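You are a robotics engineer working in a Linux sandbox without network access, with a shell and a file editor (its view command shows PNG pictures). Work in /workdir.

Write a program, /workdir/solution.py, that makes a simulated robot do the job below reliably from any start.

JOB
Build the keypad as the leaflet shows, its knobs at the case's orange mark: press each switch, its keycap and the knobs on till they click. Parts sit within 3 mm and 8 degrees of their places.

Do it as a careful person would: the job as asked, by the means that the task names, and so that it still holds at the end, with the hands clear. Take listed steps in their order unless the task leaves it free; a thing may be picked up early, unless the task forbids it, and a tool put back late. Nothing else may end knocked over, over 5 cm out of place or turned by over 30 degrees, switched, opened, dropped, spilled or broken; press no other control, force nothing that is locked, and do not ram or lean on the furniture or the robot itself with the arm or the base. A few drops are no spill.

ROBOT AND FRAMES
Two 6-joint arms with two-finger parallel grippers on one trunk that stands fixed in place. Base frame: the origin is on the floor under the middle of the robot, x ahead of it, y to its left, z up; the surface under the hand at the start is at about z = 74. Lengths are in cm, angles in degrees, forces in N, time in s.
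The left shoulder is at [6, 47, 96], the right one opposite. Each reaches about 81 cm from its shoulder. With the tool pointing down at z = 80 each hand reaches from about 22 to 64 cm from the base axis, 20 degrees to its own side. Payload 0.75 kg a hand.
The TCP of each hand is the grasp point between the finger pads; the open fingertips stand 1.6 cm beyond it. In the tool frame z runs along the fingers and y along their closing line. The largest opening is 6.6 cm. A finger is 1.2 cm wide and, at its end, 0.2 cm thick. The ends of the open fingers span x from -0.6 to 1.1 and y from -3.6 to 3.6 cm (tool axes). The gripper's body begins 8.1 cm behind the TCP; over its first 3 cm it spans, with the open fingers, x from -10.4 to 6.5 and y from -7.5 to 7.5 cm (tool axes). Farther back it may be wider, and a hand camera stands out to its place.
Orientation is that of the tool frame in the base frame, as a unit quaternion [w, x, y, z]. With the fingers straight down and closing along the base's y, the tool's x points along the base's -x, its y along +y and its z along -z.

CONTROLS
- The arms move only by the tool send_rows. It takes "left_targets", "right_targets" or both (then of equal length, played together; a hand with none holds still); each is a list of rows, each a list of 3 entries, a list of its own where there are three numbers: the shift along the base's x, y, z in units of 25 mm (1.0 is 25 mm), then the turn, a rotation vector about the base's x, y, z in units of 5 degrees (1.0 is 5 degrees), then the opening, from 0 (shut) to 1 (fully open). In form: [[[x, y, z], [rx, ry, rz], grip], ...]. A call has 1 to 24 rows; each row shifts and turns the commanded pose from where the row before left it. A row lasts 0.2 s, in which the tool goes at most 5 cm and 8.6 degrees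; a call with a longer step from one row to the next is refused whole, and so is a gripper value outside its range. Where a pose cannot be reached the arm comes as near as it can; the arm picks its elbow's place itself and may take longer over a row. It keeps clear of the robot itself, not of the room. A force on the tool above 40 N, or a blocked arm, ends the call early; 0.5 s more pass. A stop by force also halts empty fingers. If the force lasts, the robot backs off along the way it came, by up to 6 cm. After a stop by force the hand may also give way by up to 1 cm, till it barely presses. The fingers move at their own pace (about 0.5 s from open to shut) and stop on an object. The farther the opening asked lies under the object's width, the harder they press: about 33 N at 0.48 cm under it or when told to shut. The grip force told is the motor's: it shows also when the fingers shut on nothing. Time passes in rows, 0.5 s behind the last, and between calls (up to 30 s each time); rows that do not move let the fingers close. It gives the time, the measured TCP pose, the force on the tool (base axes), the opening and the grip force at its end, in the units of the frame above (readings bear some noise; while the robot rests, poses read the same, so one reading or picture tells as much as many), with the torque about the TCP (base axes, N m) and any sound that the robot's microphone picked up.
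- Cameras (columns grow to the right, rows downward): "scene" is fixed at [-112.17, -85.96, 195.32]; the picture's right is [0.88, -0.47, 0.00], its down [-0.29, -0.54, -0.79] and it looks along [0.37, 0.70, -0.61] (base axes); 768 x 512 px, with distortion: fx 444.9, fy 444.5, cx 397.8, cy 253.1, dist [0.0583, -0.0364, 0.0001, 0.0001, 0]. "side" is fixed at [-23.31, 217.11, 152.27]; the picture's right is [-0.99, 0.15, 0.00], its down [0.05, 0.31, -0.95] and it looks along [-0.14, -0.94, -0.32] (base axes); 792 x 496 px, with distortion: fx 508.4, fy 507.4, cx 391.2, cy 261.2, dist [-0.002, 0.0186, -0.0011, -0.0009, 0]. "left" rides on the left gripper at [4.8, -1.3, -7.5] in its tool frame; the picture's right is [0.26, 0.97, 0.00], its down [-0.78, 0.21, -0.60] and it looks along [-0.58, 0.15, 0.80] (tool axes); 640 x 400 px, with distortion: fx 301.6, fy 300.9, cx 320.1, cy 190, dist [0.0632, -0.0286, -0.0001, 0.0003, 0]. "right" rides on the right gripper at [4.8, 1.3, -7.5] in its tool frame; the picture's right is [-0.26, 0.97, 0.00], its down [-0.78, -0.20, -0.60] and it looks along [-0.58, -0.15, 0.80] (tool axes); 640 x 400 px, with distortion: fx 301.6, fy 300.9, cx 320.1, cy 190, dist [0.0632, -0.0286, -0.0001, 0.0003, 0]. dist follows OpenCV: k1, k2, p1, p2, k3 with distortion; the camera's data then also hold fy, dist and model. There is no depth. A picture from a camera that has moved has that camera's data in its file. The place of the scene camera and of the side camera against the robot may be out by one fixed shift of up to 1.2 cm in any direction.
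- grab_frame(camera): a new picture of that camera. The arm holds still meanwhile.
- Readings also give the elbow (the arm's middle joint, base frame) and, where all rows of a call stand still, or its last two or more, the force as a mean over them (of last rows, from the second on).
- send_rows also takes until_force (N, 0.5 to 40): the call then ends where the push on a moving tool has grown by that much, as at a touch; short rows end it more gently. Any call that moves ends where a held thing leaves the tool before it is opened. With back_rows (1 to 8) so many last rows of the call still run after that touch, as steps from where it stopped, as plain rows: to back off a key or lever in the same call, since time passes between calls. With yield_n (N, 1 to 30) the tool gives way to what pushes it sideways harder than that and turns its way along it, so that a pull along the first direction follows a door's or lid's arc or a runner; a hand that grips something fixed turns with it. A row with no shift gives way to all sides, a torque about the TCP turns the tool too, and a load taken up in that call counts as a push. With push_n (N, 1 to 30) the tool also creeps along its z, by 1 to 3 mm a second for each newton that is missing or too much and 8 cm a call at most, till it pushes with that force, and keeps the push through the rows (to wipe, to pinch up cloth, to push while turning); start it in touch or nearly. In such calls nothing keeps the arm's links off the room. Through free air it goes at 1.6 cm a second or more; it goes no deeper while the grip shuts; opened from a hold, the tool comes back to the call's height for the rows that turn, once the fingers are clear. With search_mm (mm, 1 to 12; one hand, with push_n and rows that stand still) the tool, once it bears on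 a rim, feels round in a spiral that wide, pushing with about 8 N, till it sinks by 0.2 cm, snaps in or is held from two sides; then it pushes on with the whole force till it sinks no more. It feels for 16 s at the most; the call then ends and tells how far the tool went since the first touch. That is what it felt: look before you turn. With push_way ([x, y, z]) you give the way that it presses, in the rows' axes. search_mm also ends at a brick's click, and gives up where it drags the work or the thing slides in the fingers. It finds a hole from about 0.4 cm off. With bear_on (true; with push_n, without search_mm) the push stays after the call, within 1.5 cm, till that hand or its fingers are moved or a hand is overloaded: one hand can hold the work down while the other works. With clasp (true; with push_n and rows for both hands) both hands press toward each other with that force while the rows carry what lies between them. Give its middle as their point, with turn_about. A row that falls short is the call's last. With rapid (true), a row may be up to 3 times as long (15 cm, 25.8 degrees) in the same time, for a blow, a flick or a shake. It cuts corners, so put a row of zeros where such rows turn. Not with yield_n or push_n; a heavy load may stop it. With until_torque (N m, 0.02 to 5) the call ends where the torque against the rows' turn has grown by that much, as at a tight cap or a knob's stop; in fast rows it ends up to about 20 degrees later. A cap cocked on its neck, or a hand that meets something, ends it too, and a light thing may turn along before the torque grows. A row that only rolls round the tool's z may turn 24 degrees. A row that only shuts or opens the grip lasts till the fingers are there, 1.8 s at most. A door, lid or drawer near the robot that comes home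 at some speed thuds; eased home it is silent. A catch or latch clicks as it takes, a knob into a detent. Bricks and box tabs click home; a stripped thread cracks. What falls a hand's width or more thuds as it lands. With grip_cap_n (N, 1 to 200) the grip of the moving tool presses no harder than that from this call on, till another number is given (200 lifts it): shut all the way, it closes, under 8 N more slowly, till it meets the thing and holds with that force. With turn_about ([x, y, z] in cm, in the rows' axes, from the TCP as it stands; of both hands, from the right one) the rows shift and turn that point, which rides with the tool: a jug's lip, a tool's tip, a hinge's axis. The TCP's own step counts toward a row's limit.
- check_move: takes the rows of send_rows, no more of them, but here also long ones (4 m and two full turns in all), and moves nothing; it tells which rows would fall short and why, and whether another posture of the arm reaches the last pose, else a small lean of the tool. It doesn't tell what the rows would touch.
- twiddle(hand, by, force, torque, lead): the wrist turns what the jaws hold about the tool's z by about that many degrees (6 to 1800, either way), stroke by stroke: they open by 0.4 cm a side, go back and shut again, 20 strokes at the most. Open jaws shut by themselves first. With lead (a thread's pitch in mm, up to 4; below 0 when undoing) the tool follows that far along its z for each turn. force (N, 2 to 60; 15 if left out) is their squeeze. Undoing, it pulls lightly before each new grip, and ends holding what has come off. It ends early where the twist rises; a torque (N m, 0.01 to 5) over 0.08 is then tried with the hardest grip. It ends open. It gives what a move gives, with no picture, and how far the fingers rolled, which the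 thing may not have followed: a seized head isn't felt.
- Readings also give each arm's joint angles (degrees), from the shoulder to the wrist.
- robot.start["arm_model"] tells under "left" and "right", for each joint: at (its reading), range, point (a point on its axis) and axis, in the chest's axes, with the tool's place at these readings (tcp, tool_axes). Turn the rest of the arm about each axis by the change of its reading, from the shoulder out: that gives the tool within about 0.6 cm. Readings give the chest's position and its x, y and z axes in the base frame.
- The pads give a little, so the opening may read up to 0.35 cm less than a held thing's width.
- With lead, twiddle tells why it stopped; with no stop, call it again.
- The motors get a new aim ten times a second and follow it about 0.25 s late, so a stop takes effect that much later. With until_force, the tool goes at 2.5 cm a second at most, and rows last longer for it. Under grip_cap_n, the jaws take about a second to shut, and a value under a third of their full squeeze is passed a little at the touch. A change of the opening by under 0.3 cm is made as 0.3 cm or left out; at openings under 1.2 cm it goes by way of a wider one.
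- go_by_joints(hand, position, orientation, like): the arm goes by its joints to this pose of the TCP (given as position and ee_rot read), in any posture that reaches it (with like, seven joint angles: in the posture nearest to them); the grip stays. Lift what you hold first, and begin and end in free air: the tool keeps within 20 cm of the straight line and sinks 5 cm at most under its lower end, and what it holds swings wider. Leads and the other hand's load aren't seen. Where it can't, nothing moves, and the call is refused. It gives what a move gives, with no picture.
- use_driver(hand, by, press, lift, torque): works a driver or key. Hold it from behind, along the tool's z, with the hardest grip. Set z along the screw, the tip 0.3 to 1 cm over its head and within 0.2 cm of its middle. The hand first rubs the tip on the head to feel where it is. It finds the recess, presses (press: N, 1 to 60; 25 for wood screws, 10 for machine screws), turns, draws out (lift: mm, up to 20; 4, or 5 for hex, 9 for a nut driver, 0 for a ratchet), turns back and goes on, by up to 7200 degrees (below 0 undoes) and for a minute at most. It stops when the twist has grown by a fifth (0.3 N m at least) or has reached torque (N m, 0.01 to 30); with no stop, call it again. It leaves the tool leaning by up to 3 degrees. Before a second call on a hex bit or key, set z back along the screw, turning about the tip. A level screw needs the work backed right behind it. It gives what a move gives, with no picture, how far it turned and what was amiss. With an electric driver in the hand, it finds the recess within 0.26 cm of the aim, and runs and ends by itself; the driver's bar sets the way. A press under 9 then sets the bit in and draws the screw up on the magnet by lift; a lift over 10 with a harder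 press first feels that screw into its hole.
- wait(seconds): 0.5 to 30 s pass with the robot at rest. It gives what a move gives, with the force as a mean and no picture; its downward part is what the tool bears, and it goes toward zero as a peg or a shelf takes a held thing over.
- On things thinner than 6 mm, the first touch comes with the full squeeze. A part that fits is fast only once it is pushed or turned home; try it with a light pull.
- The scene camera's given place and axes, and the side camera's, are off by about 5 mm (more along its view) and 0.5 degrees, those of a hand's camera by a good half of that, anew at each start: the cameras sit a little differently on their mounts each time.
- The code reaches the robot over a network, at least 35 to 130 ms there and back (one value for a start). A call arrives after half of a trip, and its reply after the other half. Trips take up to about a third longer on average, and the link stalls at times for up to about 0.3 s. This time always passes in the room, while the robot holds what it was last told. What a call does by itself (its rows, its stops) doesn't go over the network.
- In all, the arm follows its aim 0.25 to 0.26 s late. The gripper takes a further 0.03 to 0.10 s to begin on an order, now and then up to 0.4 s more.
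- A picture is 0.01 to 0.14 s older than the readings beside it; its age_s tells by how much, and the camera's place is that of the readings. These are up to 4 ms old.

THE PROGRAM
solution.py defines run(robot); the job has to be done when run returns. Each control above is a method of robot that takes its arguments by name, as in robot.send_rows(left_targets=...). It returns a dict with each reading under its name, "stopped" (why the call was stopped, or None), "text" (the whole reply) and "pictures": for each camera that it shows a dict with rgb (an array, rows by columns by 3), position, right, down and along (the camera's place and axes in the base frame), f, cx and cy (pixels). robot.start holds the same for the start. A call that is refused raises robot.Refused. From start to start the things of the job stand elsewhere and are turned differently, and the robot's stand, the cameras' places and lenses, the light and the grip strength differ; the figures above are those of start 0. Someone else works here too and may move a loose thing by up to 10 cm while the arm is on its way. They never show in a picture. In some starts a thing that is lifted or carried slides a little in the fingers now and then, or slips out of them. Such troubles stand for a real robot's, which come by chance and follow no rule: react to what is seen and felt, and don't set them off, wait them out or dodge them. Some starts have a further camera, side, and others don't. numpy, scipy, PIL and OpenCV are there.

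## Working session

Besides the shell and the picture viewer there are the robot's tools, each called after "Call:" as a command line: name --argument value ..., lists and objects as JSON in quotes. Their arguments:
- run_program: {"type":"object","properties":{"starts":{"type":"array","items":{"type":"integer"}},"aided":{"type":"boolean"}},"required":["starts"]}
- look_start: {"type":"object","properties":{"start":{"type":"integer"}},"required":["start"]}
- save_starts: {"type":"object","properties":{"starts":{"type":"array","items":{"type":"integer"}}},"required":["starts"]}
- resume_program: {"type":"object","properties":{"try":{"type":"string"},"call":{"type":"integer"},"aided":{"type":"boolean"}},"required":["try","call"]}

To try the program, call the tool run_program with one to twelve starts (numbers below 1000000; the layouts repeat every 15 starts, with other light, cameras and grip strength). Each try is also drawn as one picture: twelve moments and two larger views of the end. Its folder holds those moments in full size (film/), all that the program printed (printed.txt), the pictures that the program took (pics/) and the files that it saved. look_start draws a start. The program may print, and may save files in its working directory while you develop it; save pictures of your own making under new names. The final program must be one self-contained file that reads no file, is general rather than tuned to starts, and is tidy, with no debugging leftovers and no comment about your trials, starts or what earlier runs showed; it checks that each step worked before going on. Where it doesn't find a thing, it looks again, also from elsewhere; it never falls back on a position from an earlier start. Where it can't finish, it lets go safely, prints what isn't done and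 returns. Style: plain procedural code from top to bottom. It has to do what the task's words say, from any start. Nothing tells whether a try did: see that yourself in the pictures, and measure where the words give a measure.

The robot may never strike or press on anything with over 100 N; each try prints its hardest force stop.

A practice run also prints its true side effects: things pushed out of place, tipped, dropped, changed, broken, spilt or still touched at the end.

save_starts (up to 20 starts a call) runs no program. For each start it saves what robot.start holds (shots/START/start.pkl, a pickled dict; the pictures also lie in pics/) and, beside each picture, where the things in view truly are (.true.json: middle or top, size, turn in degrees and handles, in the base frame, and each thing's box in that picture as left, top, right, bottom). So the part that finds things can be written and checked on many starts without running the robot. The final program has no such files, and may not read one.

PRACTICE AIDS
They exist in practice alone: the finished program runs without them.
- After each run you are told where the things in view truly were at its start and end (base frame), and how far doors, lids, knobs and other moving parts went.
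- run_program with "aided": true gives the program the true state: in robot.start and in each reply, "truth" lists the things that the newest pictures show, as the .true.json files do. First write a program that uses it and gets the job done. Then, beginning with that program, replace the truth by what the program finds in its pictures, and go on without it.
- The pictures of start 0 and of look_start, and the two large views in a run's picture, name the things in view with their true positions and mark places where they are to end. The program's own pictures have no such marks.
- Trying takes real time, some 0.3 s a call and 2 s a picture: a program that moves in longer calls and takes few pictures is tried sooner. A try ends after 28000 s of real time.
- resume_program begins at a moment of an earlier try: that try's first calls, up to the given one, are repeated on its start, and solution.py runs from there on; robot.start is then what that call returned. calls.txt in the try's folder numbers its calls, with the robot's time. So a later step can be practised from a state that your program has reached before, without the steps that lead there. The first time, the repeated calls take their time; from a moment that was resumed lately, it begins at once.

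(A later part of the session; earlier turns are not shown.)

```bash
cd /workdir && cat p4.py && cat t55.py
```

```text
# ---------------------------------------------------------------- finding things

# Where the right hand looks over the bench from: x, y, z, yaw and lean. The left hand mirrors it.
OVERVIEWS = ((42, -26, 97, -90, -25), (48, -26, 97, -45, -25), (37, -20, 95, 15, -12), (42, -18, 92, 90, -10),
             (42, -10, 97, 135, -25), (48, -10, 97, 180, -25), (48, -36, 95, 175, -25))
# Closer views for the calibration: yaw against the arm, lean and distance.
CLOSE_VIEWS = ((140, -5, 9), (100, -15, 11), (50, 0, 8), (0, 15, 8), (-10, -20, 11), (-60, -5, 8), (-140, -20, 9))


def fit_thing(views, thing, reach=1.0):
    """Corrects a thing's pose if the views show it within reach (cm) of where it is expected."""
    kind = thing["kind"]
    start = level(thing["pose"][:3, 3], yaw_of(thing["pose"])) if kind in SMALL else thing["pose"]
    stance = inv(start) @ thing["pose"]
    contours = outline_of(thing, stance, eye=inv(thing["pose"]) @ eye_of(views[0]))
    turn = 3 if kind not in SMALL else 0.01 if kind == "knob" and abs(stance[2, 2]) > 0.9 else 15
    pose, _ = max((search(views, contours, start @ level([0, 0, 0], yaw), [reach, reach, 0, 0, 0, turn])
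                   for yaw in ((0, 30, -30) if turn == 15 else (0,))), key=lambda found: found[1])
    pose, _ = search(views, contours, pose, [0.2, 0.2, 0, 0, 0, turn / 3])
    if tilt_of(pose) > 2.5:
        expected, loose = pose, [0.3, 3, 1]
    else:
        expected, loose = level(pose[:3, 3], yaw_of(pose)), [0.01] * 3 if kind in SMALL else [0.15, 0.3, 0.3]
    pose, support = refine(views, contours, pose, expected, [1, 1, *loose, turn])
    found = len(support) > 35 and support.mean() > (0.6 if kind in ("case", "knob") or is_tipped(thing) else 0.72)
    note("fit", thing["name"], found, n=len(support), sup=support.mean() if len(support) else 0, moved=(pose - start)[:3, 3], yaw=yaw_of(inv(start) @ pose), tilt=tilt_of(pose), show=(views[-1], contours, pose))
    if found:
        thing["pose"] = pose @ stance
    return found


def outline_of(thing, pose=np.eye(4), eye=None):
    """A thing's contours. Those of the case may be hidden by a part that fell on it."""
    if thing["kind"] != "case":
        return contours_of(thing, pose, eye=eye)
    fallen = [apply(inv(thing["pose"]) @ other["pose"], SOLIDS[other["kind"]][0]) for other in loose_things()
              if other["kind"] != "case" and gap_from(thing, spine_of(other, other["pose"])).min() < 1
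              and all(state["held"] is not other for state in HANDS.values())]
    return [(tone, solid, others + fallen) for tone, solid, others in keypad_contours()]


def built_solids(thing):
    return [apply(thing["seat"], solid) for solid in SOLIDS[thing["kind"]]] if thing["built"] else []


def keypad_contours():
    """The contours of the case with what is built in so far."""
    board, plate = built_solids(THINGS["board"]), built_solids(THINGS["plate"])
    if not board:
        return CONTOURS["case"]
    parts = [thing for thing in THINGS.values() if thing["built"] and thing["kind"] in SMALL]
    on_top = board[1:] + [solid for part in parts for solid in built_solids(part)[:2]]
    contours = union("dark", SOLIDS["case"], on_top + board[:1] + plate)
    if not plate:
        return contours + [(tone, solid + [0, 0, PAD_TOP], on_top + WALLS) for tone, solid, _ in CONTOURS["board"]]
    top = BOARD_TOP + PLATE_THICK
    contours += [("light", plate[0], on_top + WALLS), ("light", box(9, 2, [top]), on_top + [box(7, 3, [top])])]
    contours += [("dark", hole + [0, 0, BOARD_TOP], on_top) for hole in HOLES]
    for part in parts:
        around = [solid for other in parts if other is not part for solid in built_solids(other)[:2]] + board[1:]
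        contours += contours_of(part, part["seat"], around)
    return contours


def mosaic(views, height):
    """The bench from straight above, as it looks at this height, and the place of each pixel."""
    places = np.stack(np.meshgrid(*[np.arange(*ends, 0.25) for ends in BENCH.T], [height], indexing="ij"), -1)[:, :, 0]
    total, weights = np.full(places.shape, 1e-12), 1e-12
    for view in views:
        eye = eye_of(view)
        seen = apply(inv(eye), places)
        pixels, distance = project(view, seen.reshape(-1, 3)).reshape(*seen.shape[:2], 2), norm(seen, axis=2)
        weight = sample(view["clear"], pixels, cv2.INTER_NEAREST) * (seen[..., 2] > 0.6 * distance)
        weight = (weight * (eye[2, 3] - height) ** 6 / distance ** 8)[..., None]
        total, weights = total + weight * sample(view["image"], pixels), weights + weight
    return total / weights, places


def gap_to(solid, points):
    """How far points lie outside a solid's footprint."""
    low, high = solid.min(0)[:2], solid.max(0)[:2]
    return norm(np.maximum(np.maximum(low - points[..., :2], points[..., :2] - high), 0), axis=-1)


def gap_from(thing, points):
    flat = inv(level(thing["pose"][:3, 3], yaw_of(thing["pose"])))
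    return gap_to(apply(flat @ thing["pose"], SOLIDS[thing["kind"]][0]), apply(flat, points))


def loose_things():
    return [thing for thing in THINGS.values() if thing["pose"] is not None and not thing["built"]]


def room_at(points, but=None):
    """How far points are from the nearest thing on the bench."""
    return np.min([gap_from(thing, points) for thing in loose_things() if thing is not but]
                  + [np.full(points.shape[:-1], 99.0)], 0)


def likely_poses(views, thing, height):
    """The poses at this height whose outline the mosaic shows best: light for the plate, else dark."""
    kind = thing["kind"]
    image, places = mosaic(views, height + SOLIDS[kind][0][:, 2].max())
    image = np.minimum(image[..., 2], 1.4) if kind == "plate" else -np.clip(image.mean(2), 0.5, 0.85)
    hollow = box(8.1, 0.75, [0]) if kind == "plate" else SOLIDS["plate"][0] * THINGS["plate"]["built"]
    patch = np.stack(np.meshgrid(*[np.arange(-11, 11.1, 0.25)] * 2, [0], indexing="ij"), -1)[:, :, 0]
    yaws, scores = range(0, 180, 3), []
    for yaw in yaws:
        points = apply(level([0, 0, 0], -yaw), patch)
        gap = gap_to(SOLIDS[kind][0], points)
        inside = (gap == 0) & (gap_to(hollow, points) > 0)
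        outside = (gap < 1) & ~inside
        scores.append(cv2.filter2D(image, -1, inside / inside.sum() - outside / outside.sum()))
    best = np.max(scores, 0) * (kind == "plate" or room_at(places, THINGS["plate"]) > 1)
    for _ in range(3):
        peak = np.unravel_index(best.argmax(), best.shape)
        pose = level([*places[peak][:2], height], yaws[np.argmax(scores, 0)[peak]])
        best *= gap_from(dict(thing, pose=pose), places) > 1
        yield pose


def find_large(views, thing, pose):
    """Finds the case, the board or the plate near this pose, either way round. A part that fell may lie aslant."""
    kind, views, ends = thing["kind"], best_views(views, thing, pose), []
    spans = np.array([1.2, 1.2, 0, 0, 0, 3] if kind == "case" else [1.2, 1.2, 1, 15, 6, 3])
    for yaw in (0, 180):
        end = pose @ level([0, 0, 0], yaw)
        for scale in (1, 0.6, 0.3, 0.15):
            end, _ = search(views, outline_of(dict(thing, pose=end)), end, scale * spans, 2)
        # The mark, the squares and the holes tell one end from the other.
        ends.append(search(views, CONTOURS[kind][-1 if kind == "case" else 1:], end, [0.15, 0.15, 0, 0, 0, 0]))
    (_, worse), (pose, better) = sorted(ends, key=lambda end: end[1])
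    note("ends", kind, scores=[worse, better])
    trial = dict(thing, pose=pose)
    if better > worse + 0.1 and fit_thing(views, trial):
        thing["pose"] = trial["pose"]
    return thing["pose"] is not None


def spine_of(thing, pose):
    """Points along the length of a thing at this pose."""
    return apply(pose, [[x * SOLIDS[thing["kind"]][0][:, 0].max(), 0, 1] for x in np.linspace(-1, 1, 10)])


def sight_of(view, points):
    """How well a view shows these points."""
    seen = apply(inv(eye_of(view)), points)
    distances = norm(seen, axis=1)
    return (is_clear(view, project(view, seen)) * (seen[:, 2] > 0.6 * distances) / distances).mean()


def best_views(views, thing, pose):
    """The views that show a thing at this pose best."""
    return sorted(views, key=lambda view: -sight_of(view, spine_of(thing, pose)))[:1 if thing["kind"] in SMALL else 4]


def find_small_things(views):
    """Finds the switches on their holder, and the caps and knobs that stand on the table."""
    for mark in landmarks_in(views, 0.8):
        missing = [thing for thing in THINGS.values()
                   if thing["pose"] is None and (thing["kind"], thing["colour"]) == (mark["kind"], mark["colour"])]
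        if missing and room_at(mark["position"]) > 0.3:
            height = HOLDER_TOP if mark["kind"] == "switch" else TABLE
            trial = dict(missing[0], pose=frame([*mark["position"][:2], height]))
            nearest = sorted(mark["spots"], key=lambda spot: spot["distance"])[:3]
            if any(fit_thing([spot["view"]], trial, 0.4) for spot in nearest):
                missing[0]["pose"] = trial["pose"]


def still_there(views, thing):
    """Whether the views show a thing where it was last; if not, its place is unknown from now on."""
    if thing["pose"] is not None and not fit_thing(best_views(views, thing, thing["pose"]), thing):
        thing["pose"] = None
    return thing["pose"] is not None


def find_large_things(views):
    """Finds the board, the plate and the case in these views."""
    for name, heights in (("board", [TABLE]), ("plate", [REST_TOP, TABLE]), ("case", [TABLE])):
        thing = THINGS[name]
        if thing["built"] or still_there(views, thing):
            continue
        by_squares = [board_among(landmarks_in(views, 0.8))[1]] if name == "board" else []
        for pose in itertools.chain(by_squares, *[likely_poses(views, thing, height) for height in heights]):
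            if pose is not None and find_large(views, thing, pose):
                break


def viewpoint(hand, point, yaw, lean, distance):
    """A pose from which the hand's camera sees a point between the open fingers."""
    back = distance * np.array([0.3, 0.1 * SIDE[hand], -0.95])
    return pointing_down(point, bearing(hand, point) + yaw, lean) @ frame(back)


def park(hand):
    home = pointing_down([32, -44 * SIDE[hand], 92], 0)
    if norm((hand_pose(hand) - home)[:3, 3]) > 6:
        rise(hand)
        travel(hand, home)


def take_turn(hand):
    """Clears the bench of the other hand, and brings this one up to travel."""
    park("left" if hand == "right" else "right")
    rise(hand)


def look_from(hand, pose):
    if norm((hand_pose(hand) - pose)[:2, 3]) > 2 or norm(turn_of(inv(pose) @ hand_pose(hand))) > radians(10):
        take_turn(hand)
        travel(hand, above(pose))
    glide(hand, pose)
    return look(hand)


def overview(hand, shift=(0, 0, 0)):
    """Views over the whole bench, taken that far from the usual places where the arm allows it."""
    take_turn(hand)
    for x, y, z, yaw, lean in OVERVIEWS:
        pose = pointing_down([x, y * SIDE[hand], z], yaw * SIDE[hand], lean)
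        travel(hand, frame(shift) @ pose if leeway(hand, frame(shift) @ pose) > 1 else pose)
        yield look(hand)


def close_views(point):
    """Views of a point from three sides, by the hand that has most ways to see it."""
    ways = {}
    for hand in SIDE:
        poses = np.array([viewpoint(hand, point, yaw, lean, 10)
                          for yaw in range(0, 360, 20) for lean in range(-30, 46, 15)])
        ways[hand] = poses[np.minimum(leeway(hand, poses), leeway(hand, above(poses))) > 0]
    hand = max(ways, key=lambda hand: len(ways[hand]))
    eyes = (ways[hand] @ HANDS[hand]["camera"])[:, :3, 3]
    repeats = np.zeros(len(eyes))
    for side in (60, 180, 300) if len(eyes) else ():
        best = (norm(eyes - apply(level(point, side), [11, 0, 17]), axis=1) + repeats).argmin()
        repeats += 10 * np.maximum(8 - norm(eyes - eyes[best], axis=1), 0)
        yield look_from(hand, ways[hand][best])


def miss_of(spot, point):
    """How far a spot's line of sight passes a point."""
    return norm(np.cross(apply(inv(eye_of(spot["view"])), point), spot["ray"]))


def stray_spots(view):
    """The spots of a view that no part with a known place accounts for."""
    known = [(thing["colour"], apply(seat_of(thing) if thing["built"] else thing["pose"], [0, 0, 0.7]))
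             for thing in THINGS.values() if thing["kind"] in SMALL and thing["pose"] is not None]
    return [spot for spot in spots_in(view, False)
            if all(colour != spot["colour"] or miss_of(spot, point) > 0.9 for colour, point in known)]


def crossing(origins, points):
    """Where the lines from these origins through these points meet; they may leave the height to the table."""
    ways = (points - origins) / norm(points - origins, axis=1, keepdims=True)
    across = np.eye(3) - ways[:, :, None] * ways[:, None]
    return np.linalg.solve(across.sum(0) + np.diag([0, 0, 0.02]),
                           np.einsum("nij,nj->i", across, origins) + [0, 0, 0.02 * (TABLE + 0.75)])


def try_stance(views, thing, middle, yaw, tilt):
    """How well the views bear out that a small part lies so: in all, for each contour point, and the corrected pose."""
    trial, fits = dict(thing, pose=tilted(thing, middle, yaw, tilt)), []
    for view in views:
        contours = contours_of(trial, frame(-middle) @ trial["pose"], eye=inv(trial["pose"]) @ eye_of(view))
        pose, score = search([view], contours, frame(middle), [0.6, 0.6, 0, 0, 0, 7])
        count = len(contour_points(view, inv(eye_of(view)) @ pose, contours)[0])
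        fits.append((count * (score - 0.35), score, eye_of(view)[:3, 3], pose[:3, 3], yaw_of(pose)))
    merits, scores, eyes, middles, turns = map(np.array, zip(*fits))
    return merits.sum(), scores.mean(), tilted(thing, crossing(eyes, middles), yaw + turns.mean(), tilt)


def examine(point, parts):
    """Looks closely whether one of these parts of one colour lies near a point, and which way up."""
    spots = []
    for view in close_views(point):
        near = [spot for spot in stray_spots(view) if spot["colour"] == parts[0]["colour"] and miss_of(spot, point) < 3]
        spots += sorted(near, key=lambda spot: miss_of(spot, point))[:1]
    parts = [part for part in parts if len(spots) > 1 and part["kind"] != ("cap" if is_brass(spots) else "knob")]
    if not parts:
        return
    origins, ways = sight_lines(spots)
    views, middle = [spot["view"] for spot in spots], crossing(origins, origins + ways)
    _, score, pose, part = max(((*try_stance(views, part, middle, yaw, tilt), part) for part in parts
                                for tilt in TILTS[part["kind"]] for yaw in range(0, 360 if tilt % 180 else 90, 15)),
                               key=lambda found: found[0])
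    # A switch stands on its holder with its post in a hole.
    lift = min(TABLE - foot_of(part, pose), HOLDER_TOP - 0.2 * (tilt_of(pose) < 5) - foot_of(part, pose), key=abs)
    note("examined", part["name"], score, len(spots), at=pose[:3, 3], tilt=tilt_of(pose), yaw=yaw_of(pose), lift=lift, show=(views[-1], contours_of(dict(part, pose=pose), eye=inv(pose) @ eye_of(views[-1])), pose))
    if score > 0.55:
        part["pose"] = raised(pose, lift if lift > -0.45 else 0)


def look_round():
    """Checks where all loose things are, each time from other places, and seeks those that are gone."""
    ROBOT["rounds"] += 1
    shift = apply(level([0, 0, 0], 137 * ROBOT["rounds"]), [min(2 * ROBOT["rounds"] - 2, 6), 0, 0])
    views = [view for hand in SIDE for view in overview(hand, shift)]
    for thing in loose_things():
        if thing["kind"] in SMALL:
            still_there(views, thing)
    find_large_things(views)
    if THINGS["case"]["pose"] is None:
        return
    landmarks = landmarks_from([spot for view in views for spot in stray_spots(view)], 2.0, 8)
    # The board's squares show through the plate, so what lies on the keypad comes last.
    landmarks.sort(key=lambda mark: (gap_from(THINGS["case"], mark["position"]) < 1, -len(mark["spots"])))
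    for mark in landmarks:
        missing = [thing for thing in THINGS.values() if thing["pose"] is None and thing["colour"] == mark["colour"]]
        if missing:
            note("candidate", mark["colour"], len(mark["spots"]), at=mark["position"])
            examine(mark["position"], missing)
    note("found", [name for name, thing in THINGS.items() if thing["pose"] is None])


def survey():
    """Looks over the bench with both hands, calibrates them, and finds the things."""
    views = []
    for hand in ("left", "right"):
        own = list(overview(hand))
        fit_camera(hand, own)
        points = [mark["position"] for mark in landmarks_in(own, 3.0)]
        for yaw, lean, distance in CLOSE_VIEWS:
            for index, point in enumerate(points):
                pose = viewpoint(hand, np.r_[point[:2], REST_TOP + 1], yaw * SIDE[hand], lean, distance)
                if leeway(hand, pose) > 3:
                    points.append(points.pop(index))
                    travel(hand, pose)
                    own.append(look(hand))
                    break
        views += own
    calibrate([spot for view in views for spot in spots_in(view)])
    find_small_things(views)
    find_large_things(views)
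    note("found", [name for name, thing in THINGS.items() if thing["pose"] is None])


from rawv import *
import copy
def flat(views,thing):
    case=THINGS['case']; seat=seat_of(thing)
    on=built_solids(THINGS['board'])+built_solids(THINGS['plate'])
    bare=union('dark',SOLIDS['case'],on)+[('dark',POCKET,[box(6.8,3,[2.1])])]*(thing['kind']=='board')+[('orange',MARK,WALLS+on)]
    own=contours_of(thing,thing['seat'],WALLS+built_solids(THINGS['board'])[1:]*(thing['kind']=='plate'))
    out=[]
    for c in (bare,own):
        p,_=search(views,c,case['pose'],[.5,.2,.4,0,2.5,0],4)
        for _ in range(2): p,s=refine(views,c,p,case['pose'],[.5,.5,.5,1,3,1])
        out.append((p,s.mean()))
    D=inv(out[0][0])@out[1][0]; e=np.array([[-9,0,1.7],[9,0,1.7]])
    return np.r_[(apply(D,e)-e).ravel(),out[0][1],out[1][1]]
if __name__=='__main__':
  V=load_run('046_start105')
  case,board=THINGS['case'],THINGS['board']
  case['pose']=level(case['pose'][:3,3]+[33.1-50.3,-2.1-6.7,0],-40); fit_thing([V(140)],case)
  board['built']=True; print(flat([V(182)],board)); THINGS['plate']['built']=True; print(flat([V(226)],THINGS['plate']))
  for run in [f[5:] for f in sorted(glob.glob(f'runs/045*/'))]:
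    d,P=lg.load(run); o=run
    for i,x in enumerate(d['notes']):
        if x['a'][0]=='sunk': sunk=x['k']['at']
        if x['a'][0]=='home' and x['a'][1] in('board','plate'):
            H,T=copy.deepcopy(x['state']); HANDS.update(H); THINGS.update(T); off.read_joints=read_joints
            v=mkview(next(p for p in P if p['pic'] is x['k']['show'][0])); o+=f" {flat([v],THINGS[x['a'][1]])} {sunk[[0,2]]} {x['k']['d'][0]:.2f} |"
    print(o[9:])
```

```bash
cd /workdir && cat p1.py p2.py
```

```text
"""Builds the five-key pad: board, plate, switches, keycaps and knobs, in the leaflet's order.

Lengths are in cm. Poses are 4 x 4 matrices in the base frame. The pose of a hand is that of the
middle of its fingertips, with the axes of the tool frame.
"""
import itertools
import re

import cv2
import numpy as np
from numpy import degrees, radians
from numpy.linalg import inv, norm
from scipy.optimize import least_squares
from scipy.spatial.transform import Rotation

# ---------------------------------------------------------------- the robot

SIDE = {"left": -1, "right": 1}
UPPER_ARM, FOREARM, WRIST_TO_TCP, ELBOW_KINK = 30.59, 30.0, 19.97, 11.22
TCP_TO_TIP = np.array([0.5, 0.0, 1.58])
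WIDEST = 6.6
TABLE, TRAVEL_HEIGHT = 74.0, 86.0
# The upper front edge of the trunk's low bar (x and z), and the points of the hand that have to keep clear of it.
TRUNK_EDGE, TRUNK_CLEARANCE = (18.2, 82.6), 3.8
HAND_POINTS = ((-8.7, 0, -12.4), (2.7, 0, -9.1), (0, 4.4, -9.6), (0, -4.4, -9.6), (0, 3.2, -5.2), (0, -3.2, -5.2))
# How far each joint's aim lies beyond its reading (degrees) while the hand sinks or rises slowly.
SINKING_LEAD = np.array([0, -0.35, -0.3, 0, -0.35, 0])
RISING_LEAD = np.array([0, -2.3, -0.3, 0, 0.1, 0])
SLIDING_LEAD = np.array([0, -2.7, 0, 0, 0, 0])
STIFFNESS = np.array([120, 135, 370, 60, 60, 60])    # N m per radian

ROBOT = {}    # the robot and its latest readings
THINGS = {}   # for each thing: its kind, its colour, its pose and whether it is built in
HANDS = {}    # for each hand: its commanded pose, its opening and its calibration


class Trouble(Exception):
    """A step did not work."""


# ---------------------------------------------------------------- geometry

def frame(position=(0, 0, 0), turn=(0, 0, 0)):
    pose = np.eye(4)
    pose[:3, :3] = cv2.Rodrigues(np.array(turn, float))[0]
    pose[:3, 3] = position
    return pose


def level(position, yaw):
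    return frame(position, [0, 0, radians(yaw)])


def raised(pose, height):
    pose = pose.copy()
    pose[..., 2, 3] += height
    return pose


def pointing_down(position, yaw, lean=0.0):
    """A hand's pose: its camera looks toward yaw, and its fingers lean that way."""
    return level(position, yaw) @ frame(turn=[0, np.pi - radians(lean), 0])


def apply(pose, points):
    return np.asarray(points, float) @ pose[:3, :3].T + pose[:3, 3]


def turn_of(pose):
    return Rotation.from_matrix(pose[:3, :3]).as_rotvec()


def yaw_of(pose):
    return degrees(np.arctan2(-pose[0, 1], pose[1, 1]))


def tilt_of(pose):
    return degrees(np.arccos(np.clip(pose[2, 2], -1, 1)))


def between(start, end, share):
    pose = frame(turn=share * turn_of(end @ inv(start))) @ start
    pose[:3, 3] = start[:3, 3] + share * (end[:3, 3] - start[:3, 3])
    return pose


def eased(count):
    """The shares of a way that starts and ends softly."""
    speeds = np.minimum(np.minimum(np.arange(count), np.arange(count)[::-1]) + 0.7, 3)
    return np.cumsum(speeds) / speeds.sum()


# ---------------------------------------------------------------- kinematics
# Joints: waist, shoulder (from upright), elbow (from straight), forearm roll, wrist bend, hand roll.

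def shoulder(hand):
    return np.array([6.0, -47.0 * SIDE[hand], 96.0])


def bearing(hand, point):
    x, y = (point - shoulder(hand))[:2]
    return degrees(np.arctan2(y, x))


def chain(hand, joints):
    """The hand's pose at these joint angles, and its Jacobian."""
    pose, points, axes = frame(shoulder(hand)), [], []
    for angle, axis, length in zip(joints, (2, 1, 1, 2, 1, 2), (0, UPPER_ARM, FOREARM, 0, 0, WRIST_TO_TCP)):
        points.append(pose[:3, 3])
        axes.append(pose[:3, axis])
        pose = pose @ frame(turn=np.eye(3)[axis] * angle)
        pose[:3, 3] += length * pose[:3, 2]
    pose = pose @ frame(TCP_TO_TIP)
    return pose, np.hstack([np.cross(axes, pose[:3, 3] - points), axes]).T


def forward(hand, joints):
    return chain(hand, joints)[0]


def wrist_of(pose):
    return pose[..., :3, 3] - pose[..., :3, :3] @ (TCP_TO_TIP + [0, 0, WRIST_TO_TCP])


def inverse(hand, pose):
    """The joint angles for one pose or an array of them. Out of reach the elbow comes out straight."""
    x, y, z = np.moveaxis(wrist_of(pose) - shoulder(hand), -1, 0)
    square = x * x + y * y + z * z
    elbow = np.arccos(np.clip((square - UPPER_ARM ** 2 - FOREARM ** 2) / (2 * UPPER_ARM * FOREARM), -1, 1))
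    waist = np.arctan2(y, x)
    upper = np.arctan2(np.hypot(x, y), z) - np.arctan2(FOREARM * np.sin(elbow), UPPER_ARM + FOREARM * np.cos(elbow))
    pitch = upper + elbow
    along = np.stack([np.cos(waist) * np.sin(pitch), np.sin(waist) * np.sin(pitch), np.cos(pitch)], -1)
    across = np.stack([-np.sin(waist), np.cos(waist), 0 * waist], -1)
    rest = np.stack([np.cross(across, along), across, along], -2) @ pose[..., :3, :3]
    return np.stack([waist, upper, elbow, np.arctan2(rest[..., 1, 2], rest[..., 0, 2]),
                     np.arccos(np.clip(rest[..., 2, 2], -1, 1)), np.arctan2(rest[..., 2, 1], -rest[..., 2, 0])], -1)


def true_pose(hand, joints):
    """Where the hand truly is when its joints read so."""
    state = HANDS[hand]
    return frame(state["base"]) @ forward(hand, joints + state["offsets"]) @ frame(state["shift"])


def joints_for(hand, pose):
    """What the joints read when the hand truly is at this pose."""
    state = HANDS[hand]
    return inverse(hand, frame(-state["base"]) @ pose @ frame(-state["shift"])) - state["offsets"]


def leeway(hand, pose):
    """How many degrees the arm keeps from its nearest limit at these poses; below zero it can't go there."""
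    joints = degrees(joints_for(hand, pose))
    _, upper, elbow, forearm, bend, roll = np.moveaxis(joints, -1, 0)
    elbow = elbow + min(0.0, degrees(HANDS[hand]["offsets"][2]))
    past_edge = np.array([pose[..., ::2, :] @ [*point, 1] - TRUNK_EDGE for point in HAND_POINTS])
    gap = norm(np.maximum(past_edge, 0), axis=-1).min(0)
    return np.min([79 - upper, (elbow - 22) / 2, (135 - elbow) / 2, (110 - abs(forearm)) / 2, (bend - 18) / 1.5,
                   (118 - bend) * 2, (171 - abs(roll)) * 2, (gap - TRUNK_CLEARANCE) * 4], 0)


def hover(pose):
    """A pose over this one, from which the camera sees where the fingertips will be."""
    over = raised(pose, 5)
    over[..., :2, 3] += 5 * (np.maximum(-pose[..., 2, 0], 0) / pose[..., 2, 2] ** 2)[..., None] * pose[..., :2, 0]
    return over


def above(pose):
    return raised(pose, np.maximum(TRAVEL_HEIGHT - pose[..., 2, 3], 3))


# ---------------------------------------------------------------- moving

def receive(reply):
    ROBOT["reply"] = reply
    ROBOT["sounds"] += re.findall("snap|click|pop", reply.get("heard") or "")


def reading(hand, name):
    return ROBOT["reply"][f"{hand}_{name}"]


def read_pose(hand):
    w, x, y, z = reading(hand, "ee_rot")
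    return frame(reading(hand, "position"), Rotation.from_quat([x, y, z, w]).as_rotvec()) @ frame(TCP_TO_TIP)


def read_joints(hand):
    """The joint angles, sharpened by the reading of the tool's pose."""
    told, side = reading(hand, "joint angles"), SIDE[hand]
    joints = radians([side * told[0], told[1] + ELBOW_KINK, told[3] - ELBOW_KINK,
                      side * told[4], told[5], side * told[6]])
    pose, jacobian = chain(hand, joints)
    read = read_pose(hand)
    miss = np.r_[read[:3, 3] - pose[:3, 3], turn_of(read @ inv(pose))]
    weighted = jacobian.T / np.repeat([0.007, radians(0.06)], 3) ** 2
    return joints + np.linalg.solve(weighted @ jacobian + np.eye(6) / radians(0.035) ** 2, weighted @ miss)


def hand_pose(hand):
    return true_pose(hand, read_joints(hand))


def play(hand, aims, **options):
    """Sends one row for each commanded pose. The robot takes steps in hundredths of a cm and a degree."""
    state, ROBOT["hand"] = HANDS[hand], hand
    for first in range(0, len(aims), 24):
        rows, old = [], state["aim"] @ frame(-TCP_TO_TIP)
        for aim in aims[first:first + 24]:
            new = aim @ frame(-TCP_TO_TIP)
            shift, turn = np.round([(new - old)[:3, 3], degrees(turn_of(new @ inv(old)))], 2)
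            rows.append([(shift / 2.5).tolist(), (turn / 5).tolist(), state["opening"] / WIDEST])
            old = frame(old[:3, 3] + shift, radians(turn)) @ frame(-old[:3, 3]) @ old
        receive(ROBOT["robot"].send_rows(**{hand + "_targets": rows}, **options))
        state["aim"] = old @ frame(TCP_TO_TIP)
        if ROBOT["reply"]["stopped"] or "out of reach" in ROBOT["reply"]["text"]:
            state["aim"] = read_pose(hand)
            raise Trouble(ROBOT["reply"]["stopped"] or f"the {hand} hand fell short")


def aim_for(hand, pose):
    """The commanded pose that brings a sinking hand to this true pose."""
    if leeway(hand, pose) < -2:
        raise Trouble(f"the {hand} hand can't reach that far")
    return forward(hand, joints_for(hand, pose) + radians(SINKING_LEAD))


def take_command(hand):
    """Commands the pose where the hand is, so that the commanded pose is known exactly."""
    aim = raised(read_pose(hand), 1)
    x, y, z, w = Rotation.from_matrix(aim[:3, :3]).as_quat()
    receive(ROBOT["robot"].go_by_joints(hand=hand, position=apply(aim, -TCP_TO_TIP).tolist(),
                                        orientation=[w, x, y, z], like=list(reading(hand, "joint angles"))))
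    HANDS[hand]["aim"] = aim


def glide(hand, pose, speed=4.0):
    """Moves along a straight line."""
    start, end = HANDS[hand]["aim"], aim_for(hand, pose)
    length = max(norm(end[:3, 3] - start[:3, 3]), 15 * norm(turn_of(end @ inv(start))))
    play(hand, [between(start, end, share) for share in eased(int(3 + 5 * length / speed))])


def joint_path(hand, joints, count):
    start = inverse(hand, HANDS[hand]["aim"])
    return [forward(hand, start + share * (joints - start)) for share in eased(count)]


def travel(hand, pose):
    """A long way through free air; neither the hand nor its load dips below the way's lower end."""
    state, end = HANDS[hand], inverse(hand, aim_for(hand, pose))
    outline = np.concatenate([np.zeros((1, 3))] + state["load"])
    for count in range(4, 120, 2):
        aims = [state["aim"]] + joint_path(hand, end, count)
        lows = [apply(aim, outline)[:, 2].min() for aim in aims]
        aims = [raised(aim, max(0, min(lows[0], lows[-1]) - low)) for aim, low in zip(aims, lows)]
        steps = [inv(before) @ after for before, after in zip(aims, aims[1:])]
        if all(norm(step[:3, 3]) < 3.5 and norm(turn_of(step)) < radians(8.4) for step in steps):
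            return play(hand, aims[1:])
    raise Trouble(f"the {hand} hand finds no way")


def rise(hand, height=TRAVEL_HEIGHT):
    """Goes straight up. The shoulder's friction is taken up first, or the hand would swing instead."""
    joints = read_joints(hand)
    way = height - hand_pose(hand)[2, 3] - 2
    if way > 0:
        aims = joint_path(hand, joints + radians(RISING_LEAD), 3)
        play(hand, aims + [raised(aims[-1], way * share ** 1.5) for share in eased(int(4 + way))])


def steer(hand, miss):
    """One step of a descent. The joints stick and slip, so a sideways miss is made up only by half."""
    start, shift = HANDS[hand]["aim"], np.r_[0.5 * miss[:2], min(miss[2], 0)]
    play(hand, [frame(shift * share) @ start for share in eased(3)])


def descend(hand, pose, point, tolerance):
    """Comes down in even steps, till a point that rides with the hand is where this pose puts it.
    If it ends too far off, the hand goes up and tries again, allowing for a part of the miss."""
    goal, allowance = apply(pose, point), np.zeros(3)
    for attempt in range(5):
        glide(hand, frame(allowance) @ raised(pose, 3.6))
        for gap in (2.7, 1.8, 0.9, 0.03):
            steer(hand, goal + allowance + [0, 0, gap] - apply(hand_pose(hand), point))
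        miss = goal - apply(hand_pose(hand), point)
        note("descend", hand, attempt, miss=miss)
        if norm(miss[:2]) < tolerance * (1 + attempt / 4) and abs(miss[2]) < 0.25:
            return
        allowance[:2] += np.clip(0.5 * miss[:2], -0.15, 0.15)
        rise(hand)
    raise Trouble(f"the {hand} hand can't get down to its place")


def push(hand, joints, force, count=5):
    """Bears down with about this force (N) on what the hand touches at these joint angles."""
    torques = -force * chain(hand, joints)[1][2] / 100
    play(hand, joint_path(hand, joints + radians(SINKING_LEAD) + torques / STIFFNESS, count))


def set_fingers(hand, opening, **options):
    HANDS[hand]["opening"] = float(np.clip(opening, 0, WIDEST))
    play(hand, [HANDS[hand]["aim"]] * 2, **options)


# ---------------------------------------------------------------- shapes
# A solid is a convex set of corners. A contour is (tone, solid, others): the solid's silhouette,
# richer in that tone inside than outside, as far as it lies clear of the other solids.

COLOURS = ("red", "yellow", "green", "blue", "purple")
TONES = {"red": (1.2, -0.6, -0.6), "yellow": (0.6, 0.4, -1.0), "green": (-1.3, 1.8, -0.5), "blue": (-1.2, -0.2, 1.4),
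         "purple": (0.5, -2.0, 1.5), "brass": (1.0, 0.3, -1.3), "orange": (1.2, -0.2, -1.0),
         "gleam": (1.3, 0.4, -0.9), "light": (0.5, 0.5, 0.8), "dark": (-0.6, -0.6, -0.6)}


def block(x_range, y_range, z_range):
    return np.array(list(itertools.product(x_range, y_range, z_range)), float)


def box(half_x, half_y, z_range, x=0.0):
    return block((x - half_x, x + half_x), (-half_y, half_y), z_range)


def drum(radius, z_range, x=0.0):
    angles = np.arange(24) * np.pi / 12
    return np.array([[x + radius * np.cos(a), radius * np.sin(a), z] for a in angles for z in z_range])


def union(tone, solids, others=()):
    return [(tone, solid, [s for s in solids if s is not solid] + list(others)) for solid in solids]


def fingers(opening):
    finger = np.array([[-0.5, 0, 0], [0.5, 0, 0], [0.5, 0.13, 0], [-3.85, 0.95, -9], [-3.85, 5, -9], [1.61, 3.05, -6]])
    return [(finger + [0, opening / 2 - 0.026, 0]) * [1, side, 1] for side in (1, -1)]


# Every thing has its origin under its middle; the keypad's parts have their x toward the knobs.
KEY_X = {colour: -7.4 + 2.2 * i for i, colour in enumerate(COLOURS)}
SHAFT_X = (4.4, 7.4)
REST_TOP, HOLDER_TOP, KEYPAD_TOP = 75.8, 74.9, 78.0
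PAD_TOP, BOARD_THICK, PLATE_THICK = 1.5, 0.2, 0.5
BOARD_TOP = PAD_TOP + BOARD_THICK

SLAB = box(9.95, 3.05, (0.1, 1.1))
WALLS = [wall * [end, 1, 1] for end in (1, -1) for wall in (
    block((9.03, 9.53), (-2.53, 2.53), (1.1, 2.2)), block((6.6, 9.53), (2.03, 2.53), (1.1, 2.2)),
    block((6.6, 9.53), (-2.53, -2.03), (1.1, 2.2)))]
POCKET = box(9.03, 2.03, [2.1])
MARK = block((5.94, 8.79), (-3.02, -2.65), [1.15])
SQUARES = [box(0.76, 0.76, [BOARD_THICK], x) for x in KEY_X.values()]
SHAFTS = [drum(0.3, (0.74, 1.66), x) for x in SHAFT_X]
HOLES = [box(0.72, 0.72, [0.48], x) for x in KEY_X.values()] + [box(0.68, 0.68, [0.48], x) for x in SHAFT_X]
HOUSING = np.r_[box(0.765, 0.765, (0.54, 0.86)), box(0.69, 0.69, [1.2])]
STEM, FOOT, POST = box(0.275, 0.275, (1.4, 1.62)), box(0.69, 0.69, (0.03, 0.5)), box(0.15, 0.15, [-0.2])
CAP, KNOB = np.r_[box(0.85, 0.85, (0.03, 0.75)), box(0.77, 0.77, [1.1])], drum(0.975, (0.06, 1.54))
SOLIDS = {"case": [SLAB] + WALLS, "board": [box(9, 2, (0, BOARD_THICK))] + SHAFTS,
          "plate": [box(9, 2, (0, PLATE_THICK))], "switch": [HOUSING, STEM, FOOT, POST], "cap": [CAP], "knob": [KNOB]}
CONTOURS = {
    "case": union("dark", SOLIDS["case"]) + [("dark", box(8.62, 1.5, (1.15, PAD_TOP)), WALLS),
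                                             ("dark", POCKET, [box(6.8, 3, [2.1])]), ("orange", MARK, WALLS)],
    "board": [("dark", SOLIDS["board"][0], SHAFTS)] + [(c, square, SHAFTS) for c, square in zip(COLOURS, SQUARES)],
    "plate": [("light", SOLIDS["plate"][0], [])] + [("dark", hole, []) for hole in HOLES],
    "switch": [(None, HOUSING, [STEM]), ("light", STEM, [])], "cap": [(None, CAP, [])], "knob": [("brass", KNOB, [])]}

# A small part that fell may lie at any of these tilts about its y. Which contours it shows then
# goes by how high the camera stands over the part's own level (as a sine, from and to).
# So it does for any knob: seen end on, its side mirrors the table, and its face may glare white.
SMALL = ("switch", "cap", "knob")
MIDDLES = {"switch": 0.7, "cap": 0.55, "knob": 0.8}
TILTS = {"switch": (0, 20, 80, 97, 136, 180), "cap": (0, 106, 180), "knob": (0, 90, 180)}
FACETS = {"switch": [(0, 1, (None, HOUSING, [STEM])), (0.45, 1, ("light", STEM, [])),
                     (0, 0.6, ("dark", FOOT, [HOUSING])),
                     (-1, 0, (None, HOUSING, [FOOT])), (-1, 0, ("dark", FOOT, []))],
          "cap": [(-1, 1, (None, CAP, [])), (-1, -0.3, ("dark", box(0.33, 0.33, [0]), []))],
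          "knob": [(0.965, 1, ("gleam", drum(0.95, [1.56]), [])), (-0.965, 0.965, ("brass", KNOB, [])),
                   (-1, -0.965, ("gleam", drum(0.95, [0.04]), [])), (-1, -0.3, ("dark", drum(0.35, [0]), []))]}


def tilted(thing, middle, yaw, tilt):
    """The pose of a small part with its middle at this point."""
    return level(middle, yaw) @ frame(turn=[0, radians(tilt), 0]) @ frame([0, 0, -MIDDLES[thing["kind"]]])


def foot_of(thing, pose):
    return apply(pose, np.concatenate(SOLIDS[thing["kind"]]))[:, 2].min()


def is_tipped(thing):
    return thing["kind"] in SMALL and tilt_of(thing["pose"]) > 45


def contours_of(thing, pose=np.eye(4), around=(), eye=None):
    """A thing's contours at a pose, as far as they lie clear of these solids. The eye is given in the thing's frame."""
    contours = CONTOURS[thing["kind"]]
    if eye is not None and (is_tipped(thing) or thing["kind"] == "knob"):
        toward = eye[:3, 3] - [0, 0, MIDDLES[thing["kind"]]]
        contours = [contour for low, high, contour in FACETS[thing["kind"]] if low <= toward[2] / norm(toward) <= high]
    return [(tone or thing["colour"], apply(pose, solid), [apply(pose, own) for own in others] + list(around))
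            for tone, solid, others in contours]


# ---------------------------------------------------------------- pictures

def project(view, points):
    """The pixels of points that are given in the camera's frame."""
    lens = view["lens"]
    k1, k2, p1, p2, k3 = lens["dist"]
    x, y = (points[:, :2] / np.maximum(points[:, 2:], 0.5)).T
    square = np.minimum(x * x + y * y, 2.0)
    gain = 1 + square * (k1 + square * (k2 + square * k3))
    return np.c_[lens["f"] * (x * gain + 2 * p1 * x * y + p2 * (square + 2 * x * x)) + lens["cx"],
                 lens["fy"] * (y * gain + p1 * (square + 2 * y * y) + 2 * p2 * x * y) + lens["cy"]]


def rays(view, pixels):
    lens = view["lens"]
    matrix = np.array([[lens["f"], 0, lens["cx"]], [0, lens["fy"], lens["cy"]], [0, 0, 1]])
    flat = cv2.undistortPoints(np.array(pixels, float).reshape(-1, 1, 2), matrix, np.array(lens["dist"], float))[:, 0]
    return np.c_[flat, np.ones(len(flat))]


def eye_of(view):
    return true_pose(view["hand"], view["joints"]) @ HANDS[view["hand"]]["camera"]


def hull_of(pixels):
    return cv2.convexHull(pixels.astype(np.float32), returnPoints=False)[:, 0]


def blank_out(view, pose, solids):
    """Marks what these solids hide in a view. Their pose is given in the camera's frame."""
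    for solid in solids:
        pixels = project(view, apply(pose, solid))
        hull = np.round(pixels[hull_of(pixels)]).astype(np.int32)
        cv2.fillConvexPoly(view["clear"], hull, 0)
        cv2.polylines(view["clear"], [hull], True, 0, 6)


def view_from(hand, picture):
    """A picture with the table as its white, with the fingers marked, and with where it was taken."""
    rgb = picture["rgb"]
    view = {"hand": hand, "joints": read_joints(hand), "lens": picture, "clear": np.zeros(rgb.shape[:2], np.uint8)}
    view["clear"][3:-3, 3:-3] = 1
    blank_out(view, inv(HANDS[hand]["camera"]), fingers(reading(hand, "gripper_width")))
    seen = rgb[view["clear"] > 0][::7]
    white = np.median(seen[seen.min(1) >= 0.6 * np.percentile(seen.min(1), 85)], 0)
    view["image"] = (rgb / np.maximum(white, 1)).astype(np.float32)
    return view


def look(hand):
    receive(ROBOT["robot"].wait(seconds=0.5))
    return view_from(hand, ROBOT["robot"].grab_frame(camera=hand)["pictures"][hand])


def sample(image, pixels, how=cv2.INTER_LINEAR):
    return cv2.remap(image, pixels.astype(np.float32), None, how)


def is_clear(view, pixels):
    return sample(view["clear"], pixels[None], cv2.INTER_NEAREST)[0] > 0


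# ---------------------------------------------------------------- fitting shapes to pictures

def sides_of(view, pose, solid):
    """The sides of a solid's silhouette: their ends, their first pixels and their outward normals."""
    pixels = project(view, apply(pose, solid))
    first = hull_of(pixels)
    last = np.roll(first, -1)
    normals = (pixels[last] - pixels[first]) @ [[0, -1], [1, 0]]
    return solid[first], solid[last], pixels[first], normals / (norm(normals, axis=1, keepdims=True) + 1e-9)


def contour_points(view, pose, contours):
    """Visible points along the contours, each with its normal in the picture and its tone."""
    found = []
    for tone, solid, others in contours:
        starts, ends, _, normals = sides_of(view, pose, solid)
        lengths = norm(ends - starts, axis=1)
        counts = np.round(lengths / (0.09 + 0.02 * lengths)).astype(int)
        side = np.repeat(np.arange(len(counts)), counts)
        shares = np.concatenate([(np.arange(count) + 1) / (count + 1) for count in counts])
        points = starts[side] + shares[:, None] * (ends - starts)[side]
        pixels = project(view, apply(pose, points))
        visible = is_clear(view, pixels) & (apply(pose, points)[:, 2] > 3)
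        for other in others:
            _, _, corners, outward = sides_of(view, pose, other)
            visible &= (pixels @ outward.T - (corners * outward).sum(1)).max(1) > 2
        found.append(np.c_[points, normals[side], np.tile(TONES[tone], (len(side), 1))][visible])
    return np.split(np.concatenate(found), [3, 5], axis=1)


def edge_profiles(views, contours, pose, offsets):
    """For each contour point: how sharply its tone falls at these offsets (pixels) along its normal,
    and how far the point moves along it with each of the pose's six freedoms."""
    falls, slopes = [np.zeros((0, len(offsets)))], [np.zeros((0, 6))]
    for view in views:
        seen = inv(eye_of(view)) @ pose
        points, normals, tones = contour_points(view, seen, contours)
        if not len(points):
            continue
        pixels = project(view, apply(seen, points))
        moved = [project(view, apply(seen @ frame(step[:3], step[3:]), points)) for step in 1e-4 * np.eye(6)]
        slopes.append(((moved - pixels) * normals).sum(2).T / 1e-4)
        wider = np.arange(offsets[0] - 1, offsets[-1] + 1.1, 0.5)
        line = pixels[:, None] + wider[:, None] * normals[:, None]
        rgb = sum(sample(view["image"], line + (normals[:, None, ::-1] * [-k, k])) for k in (-1, 0, 1)) / 3
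        tone = np.einsum("nkc,nc->nk", rgb, tones)
        falls.append(tone[:, :-4] - tone[:, 4:])
    return np.concatenate(falls), np.concatenate(slopes)


def search(views, contours, pose, spans, steps=12):
    """The best pose on a grid round this one, and its score. Spans: three shifts (cm), three turns (degrees)."""
    spans = np.r_[spans[:3], radians(spans[3:])]
    offsets = np.arange(-50, 50.1, 0.5)
    falls, slopes = edge_profiles(views, contours, pose, offsets)
    if len(falls) < 8:
        return pose, 0.0
    reaches = spans * np.percentile(abs(slopes), 90, axis=0)
    counts = np.minimum(np.ceil(reaches / 1.2), steps).astype(int)
    grid = np.stack(np.meshgrid(*[np.linspace(-s, s, 2 * n + 1) for s, n in zip(spans, counts)]), -1).reshape(-1, 6)
    # The coarser the grid, the farther an edge draws.
    sharp, width = np.tanh(np.maximum(falls - 0.03, 0) / 0.25), int(2 * (reaches / np.maximum(counts, 1)).max()) - 1
    merit = np.max([sharp] + [np.roll(sharp, k, 1) * (1 - abs(k) / width) for k in range(1 - width, width)], 0)
    score = -0.04 * len(falls) * norm(grid[:, :3], axis=1)
    for row, slope in zip(merit, slopes):
        score += row.take(np.round(2 * (grid @ slope - offsets[0])).astype(int), mode="clip")
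    best = grid[score.argmax()]
    return pose @ frame(best[:3], best[3:]), score.max() / len(merit)


def refine(views, contours, pose, expected, doubt):
    """Draws a pose onto the nearest edges, held toward the expected one as far as the doubt (cm, degrees) is small.
    Gives the pose and, for each visible contour point, whether it lies on an edge."""
    firmness = np.diag(np.r_[doubt[:3], radians(doubt[3:])] ** -2.0)
    offsets = np.arange(-4, 4.1, 0.5)
    for reach in (2.5, 1.5, 1.2):
        falls, slopes = edge_profiles(views, contours, pose, offsets)
        before, here, after = falls[:, :-2], falls[:, 1:-1], falls[:, 2:]
        peaks = here * (here >= before) * (here > after) * (here > 0.05)
        places = offsets[1:-1] + 0.25 * (before - after) / np.minimum(before - 2 * here + after, -1e-6)
        chosen = np.arange(len(peaks)), (peaks * np.exp(-0.5 * (offsets[1:-1] / reach) ** 2)).argmax(1)
        strength, misses = np.tanh(peaks[chosen] / 0.2), np.clip(places[chosen], -4, 4)
        away, step = inv(expected) @ pose, np.zeros(6)
        for _ in range(4):
            weighted = slopes.T * strength / (1 + (2 * (misses - slopes @ step) / reach) ** 2) / 1.5 ** 2
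            step = np.linalg.solve(weighted @ slopes + firmness,
                                   weighted @ misses - firmness @ np.r_[away[:3, 3], turn_of(away)])
        pose = pose @ frame(step[:3], step[3:])
    return pose, (strength > 0.3) & (abs(misses - slopes @ step) < 1.5)


def fit_camera(hand, views):
    """Finds how the camera sits against the open fingers, from the silhouette that these views have in common."""
    view = dict(views[0], image=np.median([view["image"] for view in views], 0), clear=views[0]["clear"].copy())
    view["clear"][3:-3, 3:-3] = 1
    contours, expected = union("dark", fingers(reading(hand, "gripper_width"))), eye_of(view) @ inv(HANDS[hand]["told"])
    pose = expected
    for span in (1.2, 0.6, 0.2):
        pose, _ = search([view], contours, pose, [span, span, 1.5 * span, 0, 0, 0])
    for _ in range(2):
        pose, _ = refine([view], contours, pose, expected, [0.3, 0.3, 0.5, 0.5, 0.5, 0.5])
    HANDS[hand]["camera"] = HANDS[hand]["mount"] = inv(pose) @ eye_of(view)


def wake(hand):
    """Sets up what is known of a hand at the start."""
    picture = ROBOT["reply"]["pictures"][hand]
    eye = frame(picture["position"])
    eye[:3, :3] = Rotation.from_matrix(np.transpose([picture[k] for k in ("right", "down", "along")])).as_matrix()
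    told = inv(read_pose(hand)) @ eye
    HANDS[hand] = {"aim": read_pose(hand), "opening": WIDEST, "held": None, "grip": None, "load": [],
                   "told": told, "camera": told, "offsets": np.zeros(6), "shift": np.zeros(3), "base": np.zeros(3)}
    fit_camera(hand, [view_from(hand, picture)])
```

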